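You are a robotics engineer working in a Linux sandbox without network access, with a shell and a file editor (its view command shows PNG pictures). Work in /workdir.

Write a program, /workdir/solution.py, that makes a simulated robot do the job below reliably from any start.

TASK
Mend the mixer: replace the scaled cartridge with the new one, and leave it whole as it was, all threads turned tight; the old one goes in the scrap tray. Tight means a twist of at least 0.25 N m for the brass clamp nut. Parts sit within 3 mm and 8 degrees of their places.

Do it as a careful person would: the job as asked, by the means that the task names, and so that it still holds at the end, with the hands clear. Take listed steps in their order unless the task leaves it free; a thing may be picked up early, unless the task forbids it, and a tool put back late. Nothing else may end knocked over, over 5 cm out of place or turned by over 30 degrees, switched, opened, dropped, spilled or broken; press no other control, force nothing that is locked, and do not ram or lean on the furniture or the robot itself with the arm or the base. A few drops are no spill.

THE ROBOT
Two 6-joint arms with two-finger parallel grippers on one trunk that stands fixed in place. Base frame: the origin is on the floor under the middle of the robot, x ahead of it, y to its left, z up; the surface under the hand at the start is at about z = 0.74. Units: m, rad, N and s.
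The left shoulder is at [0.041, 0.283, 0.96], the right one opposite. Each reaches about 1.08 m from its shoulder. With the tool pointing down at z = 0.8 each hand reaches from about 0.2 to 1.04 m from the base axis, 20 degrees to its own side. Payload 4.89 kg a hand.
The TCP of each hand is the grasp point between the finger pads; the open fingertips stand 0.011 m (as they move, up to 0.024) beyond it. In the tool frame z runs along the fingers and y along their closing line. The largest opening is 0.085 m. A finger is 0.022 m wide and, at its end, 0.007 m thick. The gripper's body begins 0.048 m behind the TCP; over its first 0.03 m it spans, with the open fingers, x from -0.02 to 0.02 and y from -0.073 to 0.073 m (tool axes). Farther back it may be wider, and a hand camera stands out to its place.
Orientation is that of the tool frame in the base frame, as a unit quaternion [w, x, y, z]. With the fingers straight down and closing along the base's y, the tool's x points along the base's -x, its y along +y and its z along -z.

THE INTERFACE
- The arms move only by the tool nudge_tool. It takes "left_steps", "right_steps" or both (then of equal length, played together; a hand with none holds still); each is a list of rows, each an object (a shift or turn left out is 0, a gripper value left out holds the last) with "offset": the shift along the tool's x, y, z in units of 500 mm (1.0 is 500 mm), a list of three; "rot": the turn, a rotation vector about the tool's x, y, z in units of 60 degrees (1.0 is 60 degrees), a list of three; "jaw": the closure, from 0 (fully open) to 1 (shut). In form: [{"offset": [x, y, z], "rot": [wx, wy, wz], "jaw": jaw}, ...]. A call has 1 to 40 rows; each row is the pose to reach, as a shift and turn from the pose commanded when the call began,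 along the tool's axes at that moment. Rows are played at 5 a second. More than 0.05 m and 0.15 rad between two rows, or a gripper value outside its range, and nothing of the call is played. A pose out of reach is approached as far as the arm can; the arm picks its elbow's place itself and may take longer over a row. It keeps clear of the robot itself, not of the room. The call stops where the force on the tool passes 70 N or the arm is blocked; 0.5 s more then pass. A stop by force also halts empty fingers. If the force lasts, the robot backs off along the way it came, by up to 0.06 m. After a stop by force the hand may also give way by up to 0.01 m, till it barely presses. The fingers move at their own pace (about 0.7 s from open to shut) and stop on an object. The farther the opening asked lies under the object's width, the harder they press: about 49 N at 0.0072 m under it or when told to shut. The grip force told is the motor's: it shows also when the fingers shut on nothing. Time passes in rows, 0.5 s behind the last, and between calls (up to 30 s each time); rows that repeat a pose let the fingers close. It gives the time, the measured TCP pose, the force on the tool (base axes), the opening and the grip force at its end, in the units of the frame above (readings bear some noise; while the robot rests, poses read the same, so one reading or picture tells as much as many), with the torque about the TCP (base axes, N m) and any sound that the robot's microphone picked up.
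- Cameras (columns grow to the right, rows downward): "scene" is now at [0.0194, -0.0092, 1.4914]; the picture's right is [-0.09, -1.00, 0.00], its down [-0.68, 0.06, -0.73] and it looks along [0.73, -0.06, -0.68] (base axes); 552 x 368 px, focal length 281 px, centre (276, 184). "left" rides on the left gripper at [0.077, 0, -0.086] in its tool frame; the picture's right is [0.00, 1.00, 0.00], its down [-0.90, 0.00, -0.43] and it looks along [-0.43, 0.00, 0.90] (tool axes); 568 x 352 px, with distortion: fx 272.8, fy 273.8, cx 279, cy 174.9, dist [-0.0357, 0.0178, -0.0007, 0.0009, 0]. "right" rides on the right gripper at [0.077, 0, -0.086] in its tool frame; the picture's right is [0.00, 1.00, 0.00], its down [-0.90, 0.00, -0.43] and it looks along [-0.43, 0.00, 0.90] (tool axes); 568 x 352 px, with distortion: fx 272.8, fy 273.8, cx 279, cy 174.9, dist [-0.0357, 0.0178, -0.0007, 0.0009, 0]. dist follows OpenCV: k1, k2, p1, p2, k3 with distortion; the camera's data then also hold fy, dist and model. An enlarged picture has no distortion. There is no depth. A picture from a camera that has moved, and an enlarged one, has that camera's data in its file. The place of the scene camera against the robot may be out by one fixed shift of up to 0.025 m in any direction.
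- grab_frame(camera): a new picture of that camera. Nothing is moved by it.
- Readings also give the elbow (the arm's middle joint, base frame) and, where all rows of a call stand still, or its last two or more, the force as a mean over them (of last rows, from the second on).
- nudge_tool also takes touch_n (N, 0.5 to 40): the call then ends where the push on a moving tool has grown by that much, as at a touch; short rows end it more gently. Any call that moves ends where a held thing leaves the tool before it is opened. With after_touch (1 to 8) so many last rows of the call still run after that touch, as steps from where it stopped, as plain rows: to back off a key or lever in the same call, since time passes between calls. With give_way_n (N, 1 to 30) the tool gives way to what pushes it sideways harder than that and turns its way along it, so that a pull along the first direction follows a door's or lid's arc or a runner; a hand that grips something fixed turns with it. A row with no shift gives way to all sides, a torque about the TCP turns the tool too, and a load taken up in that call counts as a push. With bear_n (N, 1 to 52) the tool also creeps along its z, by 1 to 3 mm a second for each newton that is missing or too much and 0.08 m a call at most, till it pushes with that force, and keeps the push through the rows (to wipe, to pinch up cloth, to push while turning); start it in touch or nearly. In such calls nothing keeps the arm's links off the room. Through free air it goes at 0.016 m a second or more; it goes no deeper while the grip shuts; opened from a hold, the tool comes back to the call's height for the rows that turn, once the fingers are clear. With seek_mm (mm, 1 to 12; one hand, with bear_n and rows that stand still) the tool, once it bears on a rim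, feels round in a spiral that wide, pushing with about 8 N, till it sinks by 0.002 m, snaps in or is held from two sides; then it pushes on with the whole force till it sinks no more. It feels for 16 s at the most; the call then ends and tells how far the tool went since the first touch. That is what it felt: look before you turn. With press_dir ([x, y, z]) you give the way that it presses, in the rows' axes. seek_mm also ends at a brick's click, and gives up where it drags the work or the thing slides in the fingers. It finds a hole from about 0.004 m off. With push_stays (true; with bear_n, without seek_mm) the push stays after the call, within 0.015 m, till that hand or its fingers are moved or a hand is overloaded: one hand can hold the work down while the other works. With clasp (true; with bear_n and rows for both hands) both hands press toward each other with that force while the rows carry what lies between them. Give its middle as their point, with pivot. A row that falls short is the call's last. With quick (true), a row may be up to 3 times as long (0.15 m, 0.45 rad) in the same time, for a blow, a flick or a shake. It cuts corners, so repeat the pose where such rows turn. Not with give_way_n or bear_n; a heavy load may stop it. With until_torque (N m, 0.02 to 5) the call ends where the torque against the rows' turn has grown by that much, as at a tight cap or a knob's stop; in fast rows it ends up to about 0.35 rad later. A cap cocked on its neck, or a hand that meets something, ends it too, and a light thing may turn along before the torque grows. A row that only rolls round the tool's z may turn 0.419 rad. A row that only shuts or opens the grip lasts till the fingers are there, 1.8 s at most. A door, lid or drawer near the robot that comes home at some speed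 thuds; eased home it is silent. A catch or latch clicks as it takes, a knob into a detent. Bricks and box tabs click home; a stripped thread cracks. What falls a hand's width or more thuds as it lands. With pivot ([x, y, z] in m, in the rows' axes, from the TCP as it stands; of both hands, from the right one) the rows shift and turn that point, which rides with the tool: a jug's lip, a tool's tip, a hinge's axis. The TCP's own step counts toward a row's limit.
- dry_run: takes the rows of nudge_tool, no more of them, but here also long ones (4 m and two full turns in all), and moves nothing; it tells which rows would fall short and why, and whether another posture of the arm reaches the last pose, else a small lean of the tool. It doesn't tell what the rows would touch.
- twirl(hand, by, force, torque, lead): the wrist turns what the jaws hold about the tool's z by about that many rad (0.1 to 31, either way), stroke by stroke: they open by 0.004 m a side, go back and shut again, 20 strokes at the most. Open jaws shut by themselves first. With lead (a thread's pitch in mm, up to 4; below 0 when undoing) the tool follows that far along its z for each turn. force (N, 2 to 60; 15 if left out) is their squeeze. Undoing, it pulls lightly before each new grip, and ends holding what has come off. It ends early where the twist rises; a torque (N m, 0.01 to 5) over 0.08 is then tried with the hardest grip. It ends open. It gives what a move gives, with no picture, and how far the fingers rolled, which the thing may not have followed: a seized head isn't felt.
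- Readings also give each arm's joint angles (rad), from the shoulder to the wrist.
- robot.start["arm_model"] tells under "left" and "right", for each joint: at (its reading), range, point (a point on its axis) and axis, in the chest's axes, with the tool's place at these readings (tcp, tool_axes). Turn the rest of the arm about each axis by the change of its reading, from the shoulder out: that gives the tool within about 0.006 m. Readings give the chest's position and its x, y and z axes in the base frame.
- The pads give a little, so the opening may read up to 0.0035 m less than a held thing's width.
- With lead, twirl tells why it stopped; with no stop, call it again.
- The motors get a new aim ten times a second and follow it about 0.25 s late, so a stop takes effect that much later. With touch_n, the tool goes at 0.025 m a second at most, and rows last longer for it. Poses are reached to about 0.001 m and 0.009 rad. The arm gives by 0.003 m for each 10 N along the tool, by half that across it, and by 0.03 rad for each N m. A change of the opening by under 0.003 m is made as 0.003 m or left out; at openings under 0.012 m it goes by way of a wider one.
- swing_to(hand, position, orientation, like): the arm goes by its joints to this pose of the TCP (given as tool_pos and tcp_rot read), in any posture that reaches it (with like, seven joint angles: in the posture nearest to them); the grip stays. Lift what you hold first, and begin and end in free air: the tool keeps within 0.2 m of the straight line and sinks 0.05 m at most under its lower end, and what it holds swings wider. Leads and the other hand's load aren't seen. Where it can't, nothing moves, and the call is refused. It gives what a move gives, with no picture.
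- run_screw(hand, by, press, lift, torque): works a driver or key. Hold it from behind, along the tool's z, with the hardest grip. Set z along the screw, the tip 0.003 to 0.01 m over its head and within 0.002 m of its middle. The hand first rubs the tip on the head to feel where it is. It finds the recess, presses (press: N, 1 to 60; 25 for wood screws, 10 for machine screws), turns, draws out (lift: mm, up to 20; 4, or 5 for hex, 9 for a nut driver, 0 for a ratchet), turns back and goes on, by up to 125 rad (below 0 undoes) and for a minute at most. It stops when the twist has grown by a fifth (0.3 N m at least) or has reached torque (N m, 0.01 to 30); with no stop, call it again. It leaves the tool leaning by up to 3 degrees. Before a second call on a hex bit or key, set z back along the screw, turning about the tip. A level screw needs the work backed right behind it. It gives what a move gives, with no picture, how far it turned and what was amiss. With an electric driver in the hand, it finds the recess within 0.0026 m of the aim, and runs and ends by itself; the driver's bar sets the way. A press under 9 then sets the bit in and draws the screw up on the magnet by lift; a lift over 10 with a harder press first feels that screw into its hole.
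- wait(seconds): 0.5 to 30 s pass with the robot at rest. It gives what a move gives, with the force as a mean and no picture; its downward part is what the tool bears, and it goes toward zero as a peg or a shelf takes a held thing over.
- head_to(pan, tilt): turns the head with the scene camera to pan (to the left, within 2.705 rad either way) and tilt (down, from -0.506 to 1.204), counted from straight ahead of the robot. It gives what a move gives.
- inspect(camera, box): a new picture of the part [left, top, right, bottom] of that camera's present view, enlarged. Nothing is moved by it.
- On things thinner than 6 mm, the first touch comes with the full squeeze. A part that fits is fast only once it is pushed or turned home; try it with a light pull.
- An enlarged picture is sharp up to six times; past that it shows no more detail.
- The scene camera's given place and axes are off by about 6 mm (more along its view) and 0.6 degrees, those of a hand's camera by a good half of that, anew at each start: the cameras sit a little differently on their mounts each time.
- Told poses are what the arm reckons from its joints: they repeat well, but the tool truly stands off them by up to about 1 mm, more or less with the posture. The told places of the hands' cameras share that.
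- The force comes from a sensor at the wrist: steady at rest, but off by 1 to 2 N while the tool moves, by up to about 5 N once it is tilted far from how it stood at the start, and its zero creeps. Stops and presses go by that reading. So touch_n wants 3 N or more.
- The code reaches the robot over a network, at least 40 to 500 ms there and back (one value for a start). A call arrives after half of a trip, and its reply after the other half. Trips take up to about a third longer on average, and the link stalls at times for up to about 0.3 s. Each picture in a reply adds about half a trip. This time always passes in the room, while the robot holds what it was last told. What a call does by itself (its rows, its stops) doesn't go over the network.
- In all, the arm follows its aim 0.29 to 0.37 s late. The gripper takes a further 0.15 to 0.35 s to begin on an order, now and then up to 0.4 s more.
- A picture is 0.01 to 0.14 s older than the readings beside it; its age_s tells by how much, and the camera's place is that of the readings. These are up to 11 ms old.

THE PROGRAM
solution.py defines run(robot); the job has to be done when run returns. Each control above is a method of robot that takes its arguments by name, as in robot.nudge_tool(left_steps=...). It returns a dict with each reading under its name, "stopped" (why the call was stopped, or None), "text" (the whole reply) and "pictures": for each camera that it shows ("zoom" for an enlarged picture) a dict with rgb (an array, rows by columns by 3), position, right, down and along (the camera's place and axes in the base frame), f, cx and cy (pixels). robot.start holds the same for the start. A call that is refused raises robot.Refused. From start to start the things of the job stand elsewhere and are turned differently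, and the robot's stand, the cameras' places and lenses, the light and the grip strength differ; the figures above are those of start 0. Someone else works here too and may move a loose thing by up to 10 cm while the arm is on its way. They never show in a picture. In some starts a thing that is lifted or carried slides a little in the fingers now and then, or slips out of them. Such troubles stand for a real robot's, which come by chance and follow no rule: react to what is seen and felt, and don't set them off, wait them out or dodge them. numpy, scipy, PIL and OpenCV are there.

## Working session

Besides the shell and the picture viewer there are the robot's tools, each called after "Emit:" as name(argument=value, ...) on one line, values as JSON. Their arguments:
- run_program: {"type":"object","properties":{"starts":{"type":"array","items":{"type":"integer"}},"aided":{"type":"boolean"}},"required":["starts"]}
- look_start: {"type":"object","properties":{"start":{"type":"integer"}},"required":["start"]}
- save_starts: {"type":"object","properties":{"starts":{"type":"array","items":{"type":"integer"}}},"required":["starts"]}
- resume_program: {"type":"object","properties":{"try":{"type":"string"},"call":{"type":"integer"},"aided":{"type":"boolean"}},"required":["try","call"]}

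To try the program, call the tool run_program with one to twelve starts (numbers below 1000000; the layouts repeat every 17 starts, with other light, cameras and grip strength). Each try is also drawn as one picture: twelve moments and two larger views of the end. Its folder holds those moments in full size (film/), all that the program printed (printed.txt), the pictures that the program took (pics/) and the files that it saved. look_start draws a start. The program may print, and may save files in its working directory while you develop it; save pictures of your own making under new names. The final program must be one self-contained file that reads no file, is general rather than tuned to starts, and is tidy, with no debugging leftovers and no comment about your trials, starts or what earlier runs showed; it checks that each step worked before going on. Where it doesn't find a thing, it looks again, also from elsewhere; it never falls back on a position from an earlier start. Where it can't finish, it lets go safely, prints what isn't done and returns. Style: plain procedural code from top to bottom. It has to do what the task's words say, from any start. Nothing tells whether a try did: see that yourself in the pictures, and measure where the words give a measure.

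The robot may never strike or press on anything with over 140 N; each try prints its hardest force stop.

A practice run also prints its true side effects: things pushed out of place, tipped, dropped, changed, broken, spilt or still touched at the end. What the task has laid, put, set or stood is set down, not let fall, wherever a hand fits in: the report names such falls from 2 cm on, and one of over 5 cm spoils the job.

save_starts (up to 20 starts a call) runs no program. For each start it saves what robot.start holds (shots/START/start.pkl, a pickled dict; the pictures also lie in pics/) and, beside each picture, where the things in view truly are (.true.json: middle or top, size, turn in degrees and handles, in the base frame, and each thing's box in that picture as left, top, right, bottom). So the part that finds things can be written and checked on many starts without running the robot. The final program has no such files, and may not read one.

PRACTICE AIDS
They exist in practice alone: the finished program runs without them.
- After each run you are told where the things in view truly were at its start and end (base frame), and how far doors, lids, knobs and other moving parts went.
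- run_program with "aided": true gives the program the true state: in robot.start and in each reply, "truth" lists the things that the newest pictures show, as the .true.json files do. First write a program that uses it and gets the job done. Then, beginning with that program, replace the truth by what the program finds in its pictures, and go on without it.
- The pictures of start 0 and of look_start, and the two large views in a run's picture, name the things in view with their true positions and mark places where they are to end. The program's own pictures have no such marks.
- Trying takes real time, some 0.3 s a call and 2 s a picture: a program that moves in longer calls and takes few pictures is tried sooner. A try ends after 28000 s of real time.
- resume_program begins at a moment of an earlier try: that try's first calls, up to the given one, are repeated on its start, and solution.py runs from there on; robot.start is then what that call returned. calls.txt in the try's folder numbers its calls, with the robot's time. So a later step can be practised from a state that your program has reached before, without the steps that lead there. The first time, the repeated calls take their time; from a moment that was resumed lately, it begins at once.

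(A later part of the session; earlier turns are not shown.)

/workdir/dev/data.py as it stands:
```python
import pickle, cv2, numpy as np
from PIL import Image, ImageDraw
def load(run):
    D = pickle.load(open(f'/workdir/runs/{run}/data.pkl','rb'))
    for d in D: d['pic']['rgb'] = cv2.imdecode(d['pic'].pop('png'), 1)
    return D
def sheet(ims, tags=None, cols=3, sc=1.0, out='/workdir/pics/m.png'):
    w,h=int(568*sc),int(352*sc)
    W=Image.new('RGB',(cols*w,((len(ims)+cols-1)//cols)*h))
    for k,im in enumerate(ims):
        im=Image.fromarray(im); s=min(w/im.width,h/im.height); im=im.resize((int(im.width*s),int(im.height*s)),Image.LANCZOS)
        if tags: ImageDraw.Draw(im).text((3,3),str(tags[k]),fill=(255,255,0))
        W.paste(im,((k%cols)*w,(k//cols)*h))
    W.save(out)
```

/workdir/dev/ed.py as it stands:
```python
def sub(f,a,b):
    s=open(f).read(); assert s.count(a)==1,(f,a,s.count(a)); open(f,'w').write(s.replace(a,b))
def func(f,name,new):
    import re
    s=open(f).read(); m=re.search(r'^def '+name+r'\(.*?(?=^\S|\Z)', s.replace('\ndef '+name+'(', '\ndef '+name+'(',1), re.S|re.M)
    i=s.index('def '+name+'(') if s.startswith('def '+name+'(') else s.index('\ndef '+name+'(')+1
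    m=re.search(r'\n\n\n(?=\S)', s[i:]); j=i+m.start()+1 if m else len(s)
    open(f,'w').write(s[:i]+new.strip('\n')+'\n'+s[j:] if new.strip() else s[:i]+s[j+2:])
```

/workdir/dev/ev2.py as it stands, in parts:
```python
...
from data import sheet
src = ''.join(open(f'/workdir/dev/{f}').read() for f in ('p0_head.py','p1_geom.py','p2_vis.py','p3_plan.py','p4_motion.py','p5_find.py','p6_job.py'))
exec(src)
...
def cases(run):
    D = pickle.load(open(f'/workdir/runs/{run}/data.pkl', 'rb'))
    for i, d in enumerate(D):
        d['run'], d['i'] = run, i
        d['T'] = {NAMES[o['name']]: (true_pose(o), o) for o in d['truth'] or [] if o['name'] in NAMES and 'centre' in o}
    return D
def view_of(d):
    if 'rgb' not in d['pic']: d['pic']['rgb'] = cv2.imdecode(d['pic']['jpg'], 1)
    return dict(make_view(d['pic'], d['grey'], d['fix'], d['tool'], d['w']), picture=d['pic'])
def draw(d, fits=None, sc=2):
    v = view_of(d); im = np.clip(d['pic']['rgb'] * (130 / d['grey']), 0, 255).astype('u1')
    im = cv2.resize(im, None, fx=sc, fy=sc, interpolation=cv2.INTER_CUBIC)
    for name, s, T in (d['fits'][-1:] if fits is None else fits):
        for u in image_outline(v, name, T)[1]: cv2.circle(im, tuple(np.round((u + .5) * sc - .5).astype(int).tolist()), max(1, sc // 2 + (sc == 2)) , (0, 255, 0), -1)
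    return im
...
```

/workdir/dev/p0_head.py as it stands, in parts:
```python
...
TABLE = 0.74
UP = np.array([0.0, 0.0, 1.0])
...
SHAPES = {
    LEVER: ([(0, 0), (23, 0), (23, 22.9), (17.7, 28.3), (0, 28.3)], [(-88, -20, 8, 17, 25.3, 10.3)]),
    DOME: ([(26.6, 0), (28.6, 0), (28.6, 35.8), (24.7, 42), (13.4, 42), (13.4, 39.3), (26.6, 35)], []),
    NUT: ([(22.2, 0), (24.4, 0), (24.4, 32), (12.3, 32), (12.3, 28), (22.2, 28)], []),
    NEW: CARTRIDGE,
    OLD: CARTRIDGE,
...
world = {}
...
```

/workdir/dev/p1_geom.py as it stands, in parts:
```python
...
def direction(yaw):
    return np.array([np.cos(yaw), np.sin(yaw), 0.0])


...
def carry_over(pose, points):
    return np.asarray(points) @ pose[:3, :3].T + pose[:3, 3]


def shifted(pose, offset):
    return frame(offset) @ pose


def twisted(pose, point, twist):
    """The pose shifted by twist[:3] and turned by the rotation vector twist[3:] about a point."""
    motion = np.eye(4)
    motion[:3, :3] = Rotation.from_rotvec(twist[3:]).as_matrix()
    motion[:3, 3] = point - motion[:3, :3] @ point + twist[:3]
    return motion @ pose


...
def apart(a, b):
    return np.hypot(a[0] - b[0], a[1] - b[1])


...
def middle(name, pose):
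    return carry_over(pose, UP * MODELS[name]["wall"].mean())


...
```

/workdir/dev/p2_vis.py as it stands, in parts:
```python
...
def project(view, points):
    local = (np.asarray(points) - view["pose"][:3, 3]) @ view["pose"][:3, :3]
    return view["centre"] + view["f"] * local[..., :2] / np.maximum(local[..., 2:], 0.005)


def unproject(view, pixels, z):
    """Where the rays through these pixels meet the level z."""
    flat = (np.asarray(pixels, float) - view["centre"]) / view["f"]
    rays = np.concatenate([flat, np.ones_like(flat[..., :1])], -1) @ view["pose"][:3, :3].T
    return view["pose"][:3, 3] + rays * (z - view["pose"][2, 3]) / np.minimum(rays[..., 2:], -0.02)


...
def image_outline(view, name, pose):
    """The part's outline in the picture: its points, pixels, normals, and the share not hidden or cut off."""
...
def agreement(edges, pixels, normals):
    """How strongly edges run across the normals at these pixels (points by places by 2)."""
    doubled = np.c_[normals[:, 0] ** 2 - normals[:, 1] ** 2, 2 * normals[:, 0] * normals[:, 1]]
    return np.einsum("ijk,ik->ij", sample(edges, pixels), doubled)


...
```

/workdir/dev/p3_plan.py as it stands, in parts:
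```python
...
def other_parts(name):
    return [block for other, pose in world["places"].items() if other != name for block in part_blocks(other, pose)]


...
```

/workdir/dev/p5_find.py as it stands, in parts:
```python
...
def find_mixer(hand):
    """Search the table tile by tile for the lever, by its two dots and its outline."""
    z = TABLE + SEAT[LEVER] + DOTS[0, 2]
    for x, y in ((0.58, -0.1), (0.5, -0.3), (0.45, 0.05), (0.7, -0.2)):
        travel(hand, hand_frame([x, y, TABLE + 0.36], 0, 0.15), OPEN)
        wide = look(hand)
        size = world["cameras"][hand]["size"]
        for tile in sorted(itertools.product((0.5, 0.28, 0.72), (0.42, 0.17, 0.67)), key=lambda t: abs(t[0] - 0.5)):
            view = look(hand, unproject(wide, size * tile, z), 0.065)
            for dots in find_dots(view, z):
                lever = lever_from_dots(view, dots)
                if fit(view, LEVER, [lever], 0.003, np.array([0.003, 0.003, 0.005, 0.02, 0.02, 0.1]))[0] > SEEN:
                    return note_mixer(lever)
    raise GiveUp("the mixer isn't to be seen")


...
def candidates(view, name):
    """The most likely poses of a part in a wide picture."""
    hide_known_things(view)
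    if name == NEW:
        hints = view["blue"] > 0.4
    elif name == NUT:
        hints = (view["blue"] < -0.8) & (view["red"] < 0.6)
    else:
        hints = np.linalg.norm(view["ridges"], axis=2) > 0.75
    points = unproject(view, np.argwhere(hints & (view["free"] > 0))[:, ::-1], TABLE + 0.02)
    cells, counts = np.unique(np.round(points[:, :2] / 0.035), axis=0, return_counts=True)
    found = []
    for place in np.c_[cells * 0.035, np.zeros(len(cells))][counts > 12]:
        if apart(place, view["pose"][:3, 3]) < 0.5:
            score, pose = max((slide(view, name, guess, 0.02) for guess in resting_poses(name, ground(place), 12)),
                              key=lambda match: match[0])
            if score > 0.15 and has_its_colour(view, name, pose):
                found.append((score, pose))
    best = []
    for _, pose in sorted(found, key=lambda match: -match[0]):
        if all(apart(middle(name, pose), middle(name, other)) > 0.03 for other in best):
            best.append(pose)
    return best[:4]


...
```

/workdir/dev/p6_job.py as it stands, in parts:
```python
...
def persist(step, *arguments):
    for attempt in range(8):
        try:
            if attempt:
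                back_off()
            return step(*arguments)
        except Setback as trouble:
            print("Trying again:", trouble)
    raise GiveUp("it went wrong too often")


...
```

View /workdir/pics/m1.png

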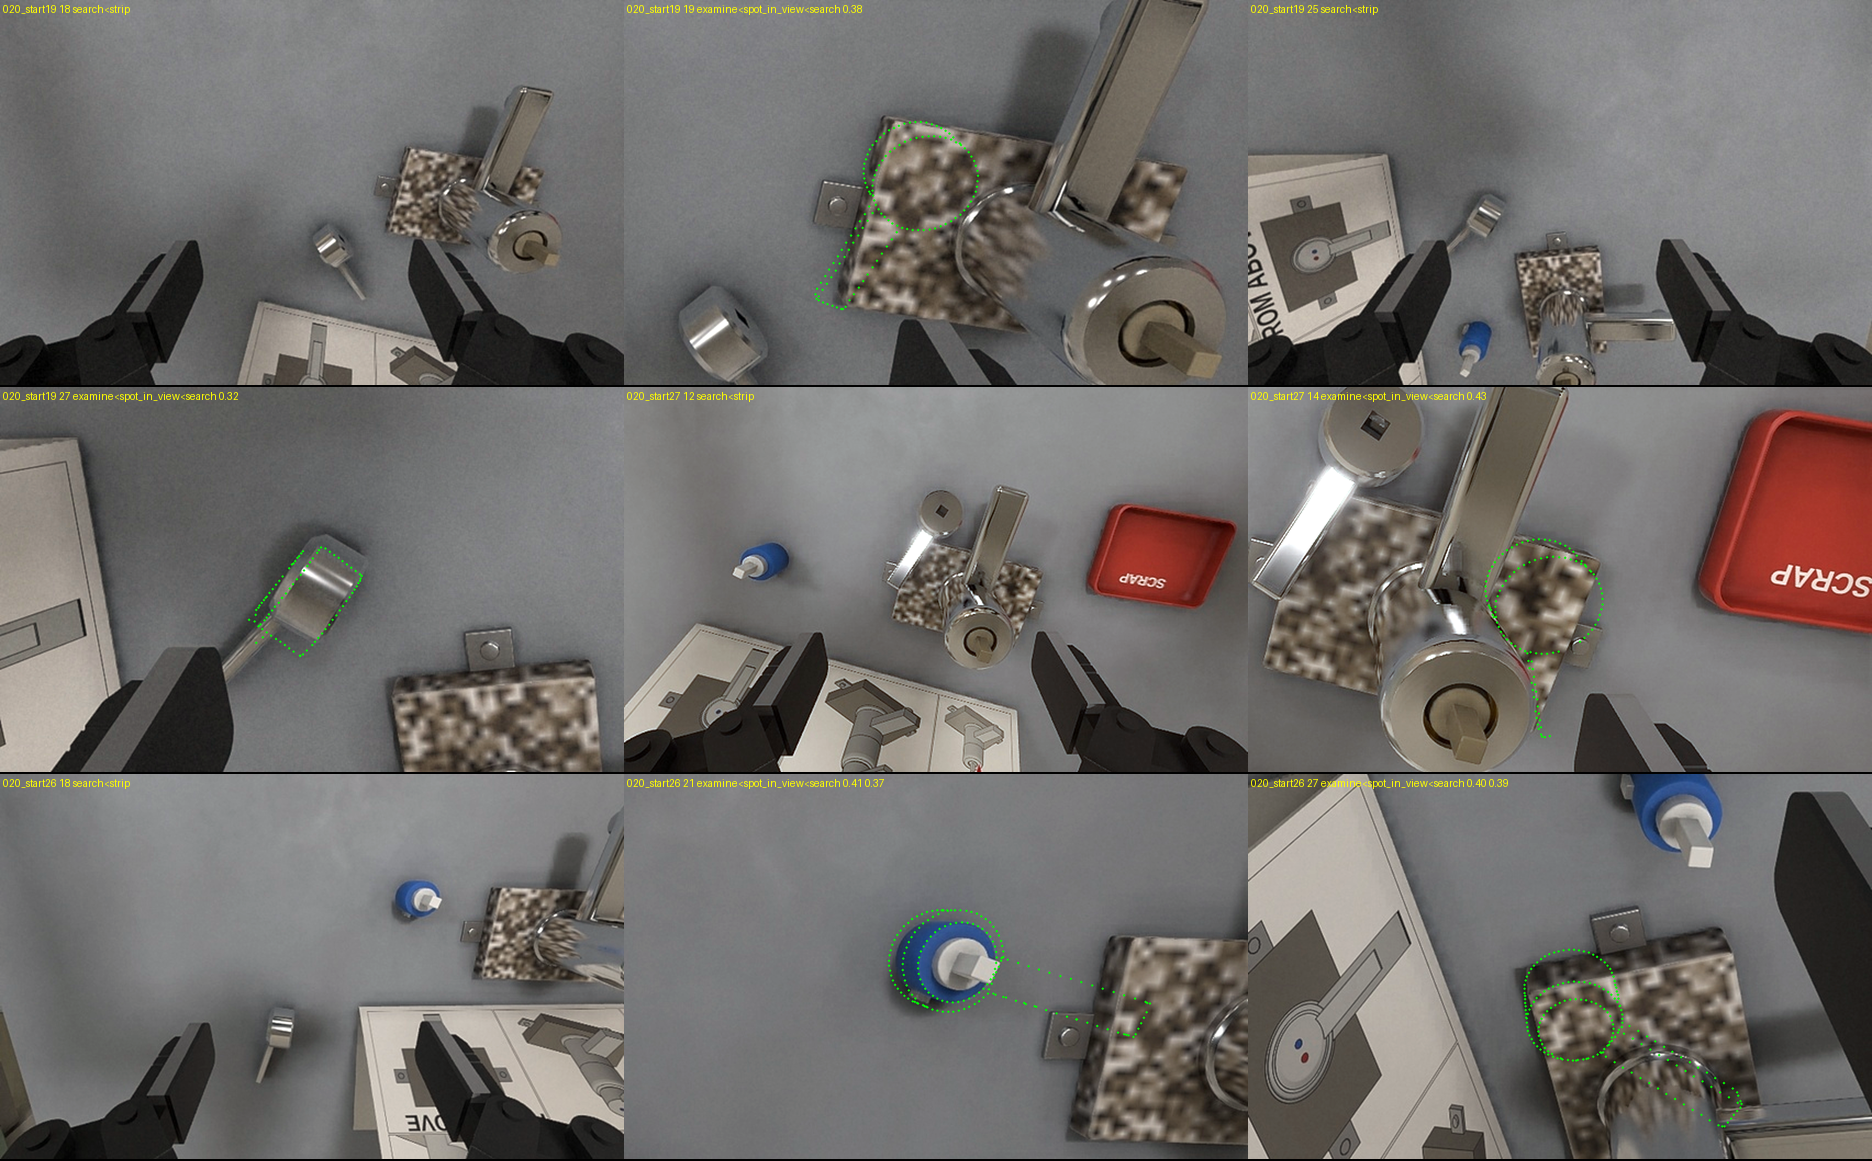

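```bash
cd /workdir && for f in runs/01[4-9]_* runs/020_*; do awk -v f=$f '/INJECT/{inj=NR} /slipped out/{ if (NR-inj>4) print f, prev, "|", $0 } {prev=$0}' $f/printed.txt; done | sed 's/runs\///; s/F\[[^]]*\]//; s/Trying again://' | cut -c1-210; python - <<'E'
import pickle
D=pickle.load(open('/workdir/runs/020_start27/data.pkl','rb'))
print([o for o in D[14]['truth']])
E
```

```text
019_start15 #50 [70] move<travel<set_down r [ 0.6402 -0.2448  0.9218] y1.6 t-0.2  Tz0.0 w0.0101  the held thing left the tool heard: thud |  the lever slipped out of the fingers
020_start17 #264 [448] move<travel<offer r [ 0.6578 -0.3831  0.8422] y-36.1 t0.1  Tz0.0 w0.0056  the held thing left the tool  |  the lever slipped out of the fingers
020_start22 #41 [58] move<travel<set_down r [ 0.6293 -0.2196  0.8697] y6.5 t-0.0  Tz0.01 w0.0191  the held thing left the tool heard: thud |  the lever slipped out of the fingers
020_start22 #141 [243] move<take_off<scrap_old_cartridge l [ 0.7001 -0.0398  0.9002] y-26.4 t17.2  Tz-0.04 w0.0155  the held thing left the tool  |  the old cartridge slipped out of the fingers
020_start22 #221 [386] move<travel<offer r [ 0.7179 -0.3399  0.864 ] y0.2 t-0.1  Tz-0.03 w0.037  the held thing left the tool  |  the clamp nut slipped out of the fingers
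020_start22 #490 [879] move<travel<set_down r [ 0.6882 -0.3069  0.8593] y22.4 t-28.9  Tz-0.06 w0.0205  the held thing left the tool  |  the lever slipped out of the fingers
020_start26 #44 [50] move<travel<set_down r [ 0.7688 -0.2597  0.9108] y2.1 t-0.1  Tz0.0 w0.0328  the held thing left the tool heard: thud |  the lever slipped out of the fingers
[{'name': 'new cartridge', 'centre': [0.817, -0.264, 0.773], 'size': [0.035, 0.038, 0.066], 'yaw': -15.0, 'tilt': 0, 'foot_top_z': [0.74, 0.806]}, {'name': 'brass clamp nut', 'centre': [0.8, -0.04, 0.841], 'size': [0.051, 0.05, 0.032], 'yaw': -90.0, 'tilt': 0, 'foot_top_z': [0.825, 0.857]}, {'name': 'dome cover', 'centre': [0.8, -0.04, 0.841], 'size': [0.058, 0.057, 0.042], 'yaw': -90.0, 'tilt': 0, 'foot_top_z': [0.82, 0.862]}, {'name': 'tap lever', 'centre': [0.75, -0.104, 0.769], 'size': [0.046, 0.111, 0.038], 'yaw': -109.0, 'tilt': 158, 'foot_top_z': [0.73, 0.809]}, {'name': 'scaled cartridge', 'centre': [0.799, -0.04, 0.851], 'size': [0.035, 0.038, 0.066], 'yaw': -90.0, 'tilt': 0, 'foot_top_z': [0.818, 0.884]}, {'name': 'scrap tray', 'top': [0.702, 0.153, 0.744], 'size': [0.116, 0.086], 'yaw': -84.0}, {'name': 'leaflet', 'centre': [1.029, -0.137, 0.873], 'size': [0.42, 0.193, 0.265], 'yaw': -93.0, 'tilt': 0, 'foot_top_z': [0.74, 1.005]}, {'name': 'scrap tray', 'centre': [0.702, 0.153, 0.751], 'size': [0.13, 0.1, 0.022], 'yaw': -84.0, 'tilt': 0, 'foot_top_z': [0.74, 0.762]}]
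```

```bash
cd /workdir && grep -n -B6 -m2 "didn't get" runs/020_start15/printed.txt | cut -c1-330; grep -n -A22 "INJECT new" runs/020_start23/printed.txt | grep fit | cut -c1-200; grep -n "fit#" runs/020_start26/printed.txt | tail -3 | cut -c1-200; grep -n -B12 "passed its limit" runs/020_start25/printed.txt | cut -c1-200 | head -16
```

```text
176-     fit#95 examine<spot_in_view<search<strip dome cover s=0.32 p=[0.6511 0.1505 0.7682] yaw=13.1 lean=89.8 TRUE [0.879, -0.664, 0.768] z0=0.73 yaw=23 tilt=90
177-     fit#96 examine<spot_in_view<search<strip dome cover s=-1.00 p=[1.0371 0.3308 0.7686] yaw=-90.0 lean=90.0 TRUE [0.879, -0.664, 0.768] z0=0.73 yaw=23 tilt=90
178-#193 [257] move<travel<rest l [0.4996 0.4196 1.039 ] y0.1 t0.5 F[-0.4, 0.3, -0.2] Tz0.01 w0.0852  
179-#194 [258] move<travel<rest l [0.5    0.4196 1.0414] y-0.5 t-0.3 F[0.2, 0.0, -0.1] Tz-0.01 w0.0852  
180-#195 [263] move<travel<overlook r [0.3789 0.3111 0.9747] y56.6 t-0.1 F[-0.8, 0.3, 0.6] Tz0.01 w0.0852  right hand out of reach, approached as far as the arm can: row 19 (row 19: the arm would meet the other arm; short by 0.014 m and 0.017 rad)
181-#196 [264] move<travel<overlook r [0.3784 0.3116 0.9749] y56.6 t0.0 F[-0.7, 0.1, 0.4] Tz0.0 w0.0852  right hand out of reach, approached as far as the arm can: row 1 (row 1: the arm would meet the other arm; short by 0.012 m and 0.017 rad)
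182:Trying again: the right hand didn't get to its place
--
251-#275 [349] move<travel<rest l [0.4998 0.4202 1.0397] y0.0 t0.1 F[-0.4, 0.1, 0.2] Tz0.02 w0.0852  
252-#276 [354] move<travel<overlook r [0.625  0.1998 0.8957] y95.1 t-9.0 F[-0.5, -0.4, 0.9] Tz-0.01 w0.0852  
253-#277 [355] move<travel<overlook r [0.6257 0.2001 0.8966] y95.0 t-8.4 F[0.0, -0.3, 0.5] Tz-0.01 w0.0852  
254-     fit#148 examine<search<strip dome cover s=0.29 p=[0.6102 0.176  0.7694] yaw=11.2 lean=91.8 TRUE [0.879, -0.664, 0.768] z0=0.73 yaw=23 tilt=90
255-#279 [358] move<travel<overlook r [0.3967 0.3148 0.9659] y60.2 t-0.6 F[0.0, 0.4, 0.5] Tz-0.01 w0.0852  right hand out of reach, approached as far as the arm can: row 8 (row 8: the arm would meet the other arm; short by 0.022 m and 0.052 rad)
256-#280 [359] move<travel<overlook r [0.3972 0.3146 0.966 ] y60.2 t-0.7 F[-0.1, 0.4, 0.4] Tz-0.01 w0.0852  right hand out of reach, approached as far as the arm can: row 1 (row 1: the arm would meet the other arm; short by 0.023 m and 0.052 rad)
257:Trying again: the right hand didn't get to its place
167-     fit#29 examine<spot_in_view<search<fetch new cartridge s=0.34 p=[ 0.897  -0.1164  0.7569] yaw=133.4 lean=86.0 TRUE [0.898, -0.083, 0.764] z0=0.732 yaw=80 tilt=78
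170-     fit#31 examine<spot_in_view<search<fetch new cartridge s=0.44 p=[ 0.9017 -0.1142  0.7581] yaw=98.6 lean=89.7 TRUE [0.898, -0.083, 0.764] z0=0.732 yaw=80 tilt=78
173-     fit#32 examine<search<fetch<push_on new cartridge s=0.48 p=[ 0.9008 -0.1163  0.7605] yaw=104.9 lean=82.5 TRUE [0.898, -0.083, 0.764] z0=0.732 yaw=80 tilt=78
174-Stopped, as no hand can get at the new cartridge where it lies. Not done: fit the new cartridge; tighten the clamp nut; fit the dome cover; fit the lever
159:     fit#39 examine<spot_in_view<search<fetch old cartridge s=0.23 p=[0.7955 0.1324 0.7568] yaw=-90.9 lean=89.9 TRUE [0.633, 0.18, 0.76] z0=0.738 yaw=-41 tilt=91
161:     fit#40 examine<search<fetch<scrap_old_cartridge old cartridge s=0.61 p=[0.6544 0.1556 0.7616] yaw=134.7 lean=90.8 TRUE [0.633, 0.18, 0.76] z0=0.738 yaw=-41 tilt=91
165:     fit#41 examine<confirm<fetch<scrap_old_cartridge old cartridge s=0.57 p=[0.6567 0.1553 0.7566] yaw=134.8 lean=90.8 TRUE [0.633, 0.18, 0.76] z0=0.738 yaw=-41 tilt=91
430-#405 [772] move<fetch<push_on r [ 0.7206 -0.1623  0.7941] y96.6 t20.6 F[-0.4, 0.7, 0.9] Tz0.0 w0.0813  
431-#406 [774] close_on<fetch<push_on r [ 0.7209 -0.1624  0.7952] y96.6 t20.5 F[-0.4, 0.0, 2.7] Tz-0.03 w0.0  
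432-#407 [776] close_on<fetch<push_on r [ 0.7206 -0.1619  0.7947] y96.6 t20.5 F[-0.6, 0.6, 0.8] Tz-0.01 w0.0664  
433-Trying again: the fingers missed the lever
434-#408 [778] move<back_off r [ 0.7205 -0.162   0.8395] y96.7 t20.7 F[-0.7, 0.7, 0.2] Tz-0.05 w0.0664  
435-#409 [780] move<travel<fetch r [ 0.7227 -0.1833  0.8515] y96.2 t20.5 F[-0.5, 0.6, 0.2] Tz-0.01 w0.0813  
436-#410 [781] move<travel<fetch r [ 0.7227 -0.1834  0.8515] y96.2 t20.6 F[-0.3, 0.8, 0.4] Tz0.0 w0.0813  
437-     fit#71 examine<confirm<fetch<push_on lever s=0.49 p=[ 0.7261 -0.1451  0.7817] yaw=-174.6 lean=174.5 TRUE [0.69, -0.141, 0.754] z0=0.731 yaw=-169 tilt=175
438-#412 [783] move<travel<fetch r [ 0.7293 -0.1715  0.8474] y95.1 t20.5 F[0.1, 0.6, 0.5] Tz0.0 w0.0813  
439-#413 [784] move<travel<fetch r [ 0.7281 -0.1714  0.8492] y95.4 t20.9 F[-0.8, 0.6, 0.4] Tz-0.05 w0.0813  
440-     fit#72 examine<confirm<fetch<push_on lever s=0.50 p=[ 0.7243 -0.143   0.7809] yaw=-174.0 lean=174.8 TRUE [0.69, -0.141, 0.754] z0=0.731 yaw=-169 tilt=175
441-#415 [788] move<fetch<push_on r [ 0.7247 -0.1483  0.7921] y95.5 t20.6 F[-0.6, 0.8, 0.5] Tz-0.01 w0.0813  
442:#416 [790] close_on<fetch<push_on r [ 0.7252 -0.1494  0.7965] y95.5 t20.5 F[-0.7, -0.1, 2.3] Tz-0.02 w0.0  the force on the tool passed its limit at 70 N (the readings are from stops so far: 1, th
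443:Trying again: stopped in row 1 (right hand): the force on the tool passed its limit at 70 N (the readings are from after the stop); the commanded pose is now the measured one
```

```bash
cd /workdir/dev && cp -r /workdir/dev /workdir/dev_bak020 && python - <<'E'
from ed import *
func('p2_vis.py','slide','''
def slide(views, name, pose, reach):
    """Slide the outline over the pictures; gives the best score and the pose shifted level to that place."""
    centre, first = middle(name, pose), views[0]
    span = reach * first["f"] / np.linalg.norm(centre - first["pose"][:3, 3])
    steps = np.linspace(-span, span, 2 * int(min(span / 2, 14)) + 3)
    places = unproject(first, project(first, centre) + np.dstack(np.meshgrid(steps, steps)).reshape(-1, 2), centre[2])
    scores = np.zeros(len(places))
    for view in views:
        _, pixels, normals, share = image_outline(view, name, pose)
        if share > 0.3:
            shifts = project(view, places) - project(view, centre)
            scores += agreement(view["ridges"], pixels[::2, None] + shifts, normals[::2]).mean(0) / len(views)
    return scores.max(), shifted(pose, (places[scores.argmax()] - centre) * scores.any())


def nearest_edges(view, pixels, normals, reach):
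    """For each outline pixel: how far along its normal an edge lies, and how far that edge can be trusted."""
    steps = np.arange(-reach - 1, reach + 1.1, 0.5)
    power = agreement(view["edges"], pixels[:, None] + normals[:, None] * steps[:, None], normals)
    strength = np.sqrt(np.maximum(power, 0) / view["floor"])
    peaks = (strength[:, 2:-2] >= np.maximum(strength[:, :-4], strength[:, 4:])) * strength[:, 2:-2]
    best = (np.sqrt(peaks) * np.exp(-0.7 * (steps[2:-2] / reach) ** 2)).argmax(1)
    rows = np.arange(len(best))
    before, top, after = (strength[rows, best + k] for k in (0, 2, 4))
    miss = steps[best + 2] + np.clip((after - before) / (4 * top - 2 * before - 2 * after + 1e-6), -1, 1)
    return miss, peaks[rows, best] ** 2 / (peaks[rows, best] ** 2 + 2)
''')
func('p2_vis.py','refine','''
def refine(views, name, pose, freedom, axes):
    """Draw the outline onto the nearest edges; freedom is how far it may shift and turn along the axes."""
    start, pivot, twist = pose, middle(name, pose), np.zeros(6)
    basis = np.kron(np.eye(2), axes) * freedom
    for reach in (8, 6, 5, 4, 3, 3, 2, 2):
        terms, score = [], 0.0
        for view in views:
            points, pixels, normals, share = image_outline(view, name, pose)
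            if share > 0.3:
                miss, trust = nearest_edges(view, pixels, normals, reach)
                motions = [basis[:3, k] + np.cross(basis[3:, k], points - pivot) for k in range(6)]
                slopes = [((project(view, points + m * 1e-3) - pixels) * normals).sum(1) * 1e3 for m in motions]
                terms.append([miss, trust, *slopes])
                score += np.mean(trust * np.exp(-0.5 * (miss / 1.2) ** 2)) * min(share / 0.6, 1) / len(views)
        if not terms:
            break
        miss, trust, *slopes = np.hstack(terms)
        slopes, step = np.transpose(slopes), np.zeros(6)
        for scale in (reach, reach / 2, reach / 3):
            weight = 0.3 * trust / (1 + ((miss - slopes @ step) / scale) ** 2) ** 2
            step = np.linalg.solve(slopes.T * weight @ slopes + np.eye(6), slopes.T @ (weight * miss) - twist)
        twist += step
        pose = twisted(start, pivot, basis @ twist)
    return score, pose
''')
func('p2_vis.py','fit','''
def fit(views, name, guesses, reach, freedom, axes=np.eye(3), tries=3):
    """The best score and pose of a part in one or more views, starting from several guesses."""
    ranked = sorted((slide(views, name, guess, reach) for guess in guesses), key=lambda found: -found[0])
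    return max((refine(views, name, pose, freedom, axes) for _, pose in ranked[:tries]), key=lambda found: found[0])
''')
s=open('p5_find.py').read().replace('fit(view, ','fit([view], ').replace('slide(view, ','slide([view], '); open('p5_find.py','w').write(s)
E
cat > t_cand.py <<'E'
from ev2 import *
def cands(view, name):
    free0=view['free'].copy()
    blocks=list(world['fixtures'].values())+other_parts(None)
    for pose, half, is_round in blocks:
        ring = [direction(angle) * half[0] for angle in np.arange(12) * np.pi / 6] if is_round else [[x, y, 0] for x in (-half[0], half[0]) for y in (-half[1], half[1])]
        corners = carry_over(pose, np.r_[ring + UP * half[2], ring - UP * half[2]])
        cv2.fillConvexPoly(view["free"], cv2.convexHull(project(view, corners).astype(np.int32)), 0)
    view["free"] = cv2.erode(view["free"], np.ones((7, 7)))
    R=view['ridges']*view['free'][...,None]; n=np.linalg.norm(R,axis=2); R=R*(n>TH)[...,None]; n=n*(n>TH)
    c=cv2.GaussianBlur(n,(0,0),12)-np.linalg.norm(cv2.GaussianBlur(R,(0,0),12),axis=2)
    peaks=np.argwhere((c==cv2.dilate(c,np.ones((31,31))))&(c>0.005))
    out=sorted([(c[y,x],unproject(view,[x,y],TABLE+0.02),(x,y)) for y,x in peaks],key=lambda a:-a[0])
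    return out,c
TH=float(sys.argv[1]); ims=[];lab=[]
for run in sorted(os.path.basename(p) for p in glob.glob('/workdir/runs/020*')):
    D=cases(run); k=0
    for d in D:
        if not d['tag'].startswith('search'): continue
        nxt=[e for e in D[d['i']:] if e['fits']]
        world.update(d['world']); missing=[n for n in SHAPES if n not in world['places'] and not (world['load'] and world['load'][0]==n)]
        name=missing[0]; k+=1
        if name not in d['T'] or k>6: continue
        v=view_of(d); out,c=cands(v,name); t=np.array(d['T'][name][1]['centre'])
        hit=[(i,round(float(a[0]),3),round(apart(a[1],t),3)) for i,a in enumerate(out) if apart(a[1],t)<0.055]
        print(run,d['i'],name,len(out),hit[:2],[round(float(a[0]),3) for a in out[:5]])
        if k==1 or not hit:
            im=draw(d,[],1); im[v['free']==0]//=2
            for a in out: cv2.circle(im,tuple(int(q) for q in a[2]),int(3+a[0]*100),(0,255,0),1)
            cv2.circle(im,tuple(project(v,t).astype(int).tolist()),3,(255,0,0),-1)
            ims.append(im); lab.append(f"{run} {d['i']} {name}")
sheet(ims[:16],lab[:16],4,0.85)
E
python t_cand.py 0.5
```

```text
020_start15 9 new cartridge 8 [(0, 0.205, np.float64(0.024))] [0.205, 0.201, 0.181, 0.17, 0.126]
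020_start15 10 new cartridge 8 [(0, 0.562, np.float64(0.01))] [0.562, 0.288, 0.207, 0.155, 0.021]
020_start15 13 lever 10 [(0, 0.484, np.float64(0.007))] [0.484, 0.176, 0.176, 0.165, 0.163]
020_start15 19 lever 13 [(0, 0.592, np.float64(0.037)), (3, 0.166, np.float64(0.046))] [0.592, 0.222, 0.213, 0.166, 0.13]
020_start15 25 lever 15 [(0, 0.481, np.float64(0.043))] [0.481, 0.215, 0.209, 0.159, 0.121]
020_start15 31 lever 13 [(0, 0.424, np.float64(0.048))] [0.424, 0.201, 0.125, 0.11, 0.08]
020_start17 12 lever 14 [(0, 0.589, np.float64(0.042))] [0.589, 0.219, 0.217, 0.208, 0.201]
020_start17 38 lever 12 [(0, 0.684, np.float64(0.023)), (1, 0.347, np.float64(0.051))] [0.684, 0.347, 0.215, 0.18, 0.142]
020_start18 10 lever 10 [(0, 0.782, np.float64(0.03)), (1, 0.382, np.float64(0.051))] [0.782, 0.382, 0.218, 0.212, 0.201]
020_start18 16 dome cover 11 [(0, 0.636, np.float64(0.018))] [0.636, 0.239, 0.232, 0.191, 0.188]
020_start19 18 lever 9 [(0, 0.649, np.float64(0.018))] [0.649, 0.144, 0.127, 0.118, 0.114]
020_start19 25 lever 11 [(0, 0.625, np.float64(0.025))] [0.625, 0.214, 0.138, 0.118, 0.094]
020_start19 32 lever 14 [(0, 0.618, np.float64(0.027)), (4, 0.154, np.float64(0.046))] [0.618, 0.208, 0.206, 0.204, 0.154]
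020_start20 12 lever 8 [(0, 0.701, np.float64(0.021)), (3, 0.233, np.float64(0.054))] [0.701, 0.299, 0.278, 0.233, 0.171]
020_start20 20 clamp nut 11 [(0, 0.592, np.float64(0.028))] [0.592, 0.448, 0.408, 0.347, 0.291]
020_start20 28 new cartridge 7 [(0, 0.489, np.float64(0.006))] [0.489, 0.372, 0.351, 0.236, 0.173]
020_start20 38 new cartridge 11 [(0, 0.583, np.float64(0.033)), (2, 0.506, np.float64(0.011))] [0.583, 0.578, 0.506, 0.406, 0.4]
020_start21 22 clamp nut 9 [(0, 0.785, np.float64(0.014))] [0.785, 0.231, 0.168, 0.161, 0.08]
020_start22 10 lever 10 [(0, 0.516, np.float64(0.03))] [0.516, 0.163, 0.149, 0.141, 0.137]
020_start22 15 lever 12 [(0, 0.575, np.float64(0.026)), (2, 0.539, np.float64(0.028))] [0.575, 0.567, 0.539, 0.147, 0.144]
020_start22 38 clamp nut 16 [(0, 0.628, np.float64(0.012)), (1, 0.624, np.float64(0.01))] [0.628, 0.624, 0.298, 0.263, 0.177]
020_start22 54 lever 12 [(0, 0.421, np.float64(0.036))] [0.421, 0.139, 0.133, 0.129, 0.126]
020_start22 60 lever 12 [(0, 0.493, np.float64(0.028)), (1, 0.297, np.float64(0.053))] [0.493, 0.297, 0.213, 0.128, 0.08]
020_start22 68 lever 9 [(0, 0.578, np.float64(0.028))] [0.578, 0.181, 0.149, 0.145, 0.134]
020_start23 12 lever 8 [(1, 0.545, np.float64(0.036))] [0.589, 0.545, 0.215, 0.204, 0.156]
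020_start23 28 new cartridge 15 [(0, 0.49, np.float64(0.008)), (1, 0.372, np.float64(0.034))] [0.49, 0.372, 0.268, 0.221, 0.183]
020_start23 30 new cartridge 15 [(0, 0.716, np.float64(0.028))] [0.716, 0.163, 0.134, 0.123, 0.121]
020_start24 16 clamp nut 9 [(0, 0.701, np.float64(0.006))] [0.701, 0.167, 0.163, 0.084, 0.061]
020_start24 38 lever 6 [(0, 0.575, np.float64(0.041))] [0.575, 0.187, 0.147, 0.126, 0.122]
020_start24 44 lever 8 [(0, 0.454, np.float64(0.037)), (2, 0.388, np.float64(0.042))] [0.454, 0.422, 0.388, 0.148, 0.143]
020_start24 51 lever 9 [(0, 0.518, np.float64(0.041))] [0.518, 0.219, 0.199, 0.167, 0.161]
020_start25 13 lever 12 [(0, 0.463, np.float64(0.054)), (1, 0.452, np.float64(0.039))] [0.463, 0.452, 0.424, 0.271, 0.237]
020_start25 46 dome cover 13 [(0, 0.627, np.float64(0.017)), (1, 0.524, np.float64(0.029))] [0.627, 0.524, 0.173, 0.138, 0.029]
020_start26 18 lever 11 [(0, 0.612, np.float64(0.014)), (1, 0.518, np.float64(0.052))] [0.612, 0.518, 0.282, 0.184, 0.175]
020_start26 24 lever 11 [(0, 0.746, np.float64(0.024)), (2, 0.207, np.float64(0.047))] [0.746, 0.27, 0.207, 0.194, 0.192]
020_start26 35 old cartridge 12 [(0, 0.612, np.float64(0.009))] [0.612, 0.325, 0.315, 0.311, 0.286]
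020_start27 12 lever 10 [(0, 0.479, np.float64(0.013)), (4, 0.207, np.float64(0.048))] [0.479, 0.332, 0.264, 0.247, 0.207]
```

View /workdir/pics/m.png

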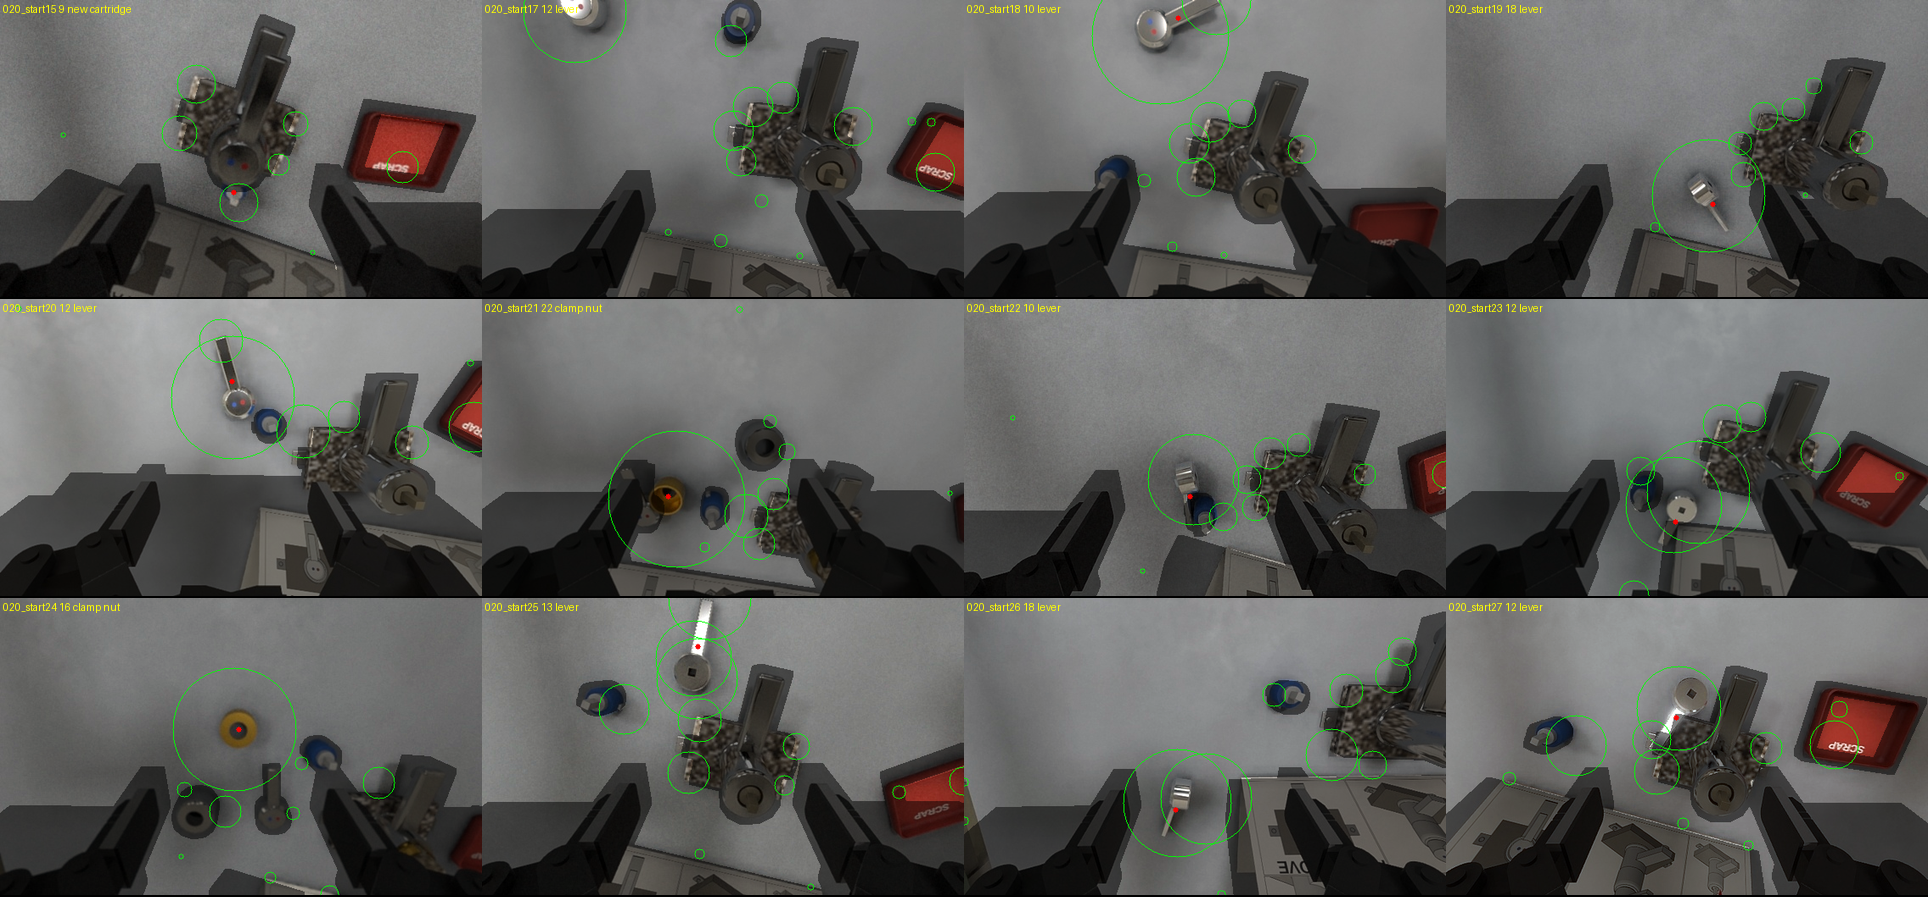

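```bash
cd /workdir/dev && python - <<'E'
from ev2 import *
ims=[];lab=[]
for run,i,z in (('020_start19',19,0.02),('020_start19',27,0.02),('020_start27',14,0.02),('020_start19',27,0.003)):
    d=cases(run)[i]; v=view_of(d); M=d['world']['mixer']
    g=np.dstack(np.meshgrid(np.arange(-0.11,0.11,0.0004),np.arange(-0.11,0.11,0.0004)))
    P=carry_over(M,np.c_[g.reshape(-1,2),np.full(g.size//2,z)]).reshape(*g.shape[:2],3)
    im=cv2.remap(d['pic']['rgb'],project(v,P).astype('f4'),None,cv2.INTER_LINEAR)
    for k in range(-10,11):
        u=int((k*0.01+0.11)/0.0004); c=(0,255,0) if k%5==0 else (0,120,255)
        im[u,::4]=c; im[::4,u]=c
    ims.append(im); lab.append(f'{run} {i} z{z}')
sheet(ims,lab,4,0.85)
E
```

```text
(no output)
```

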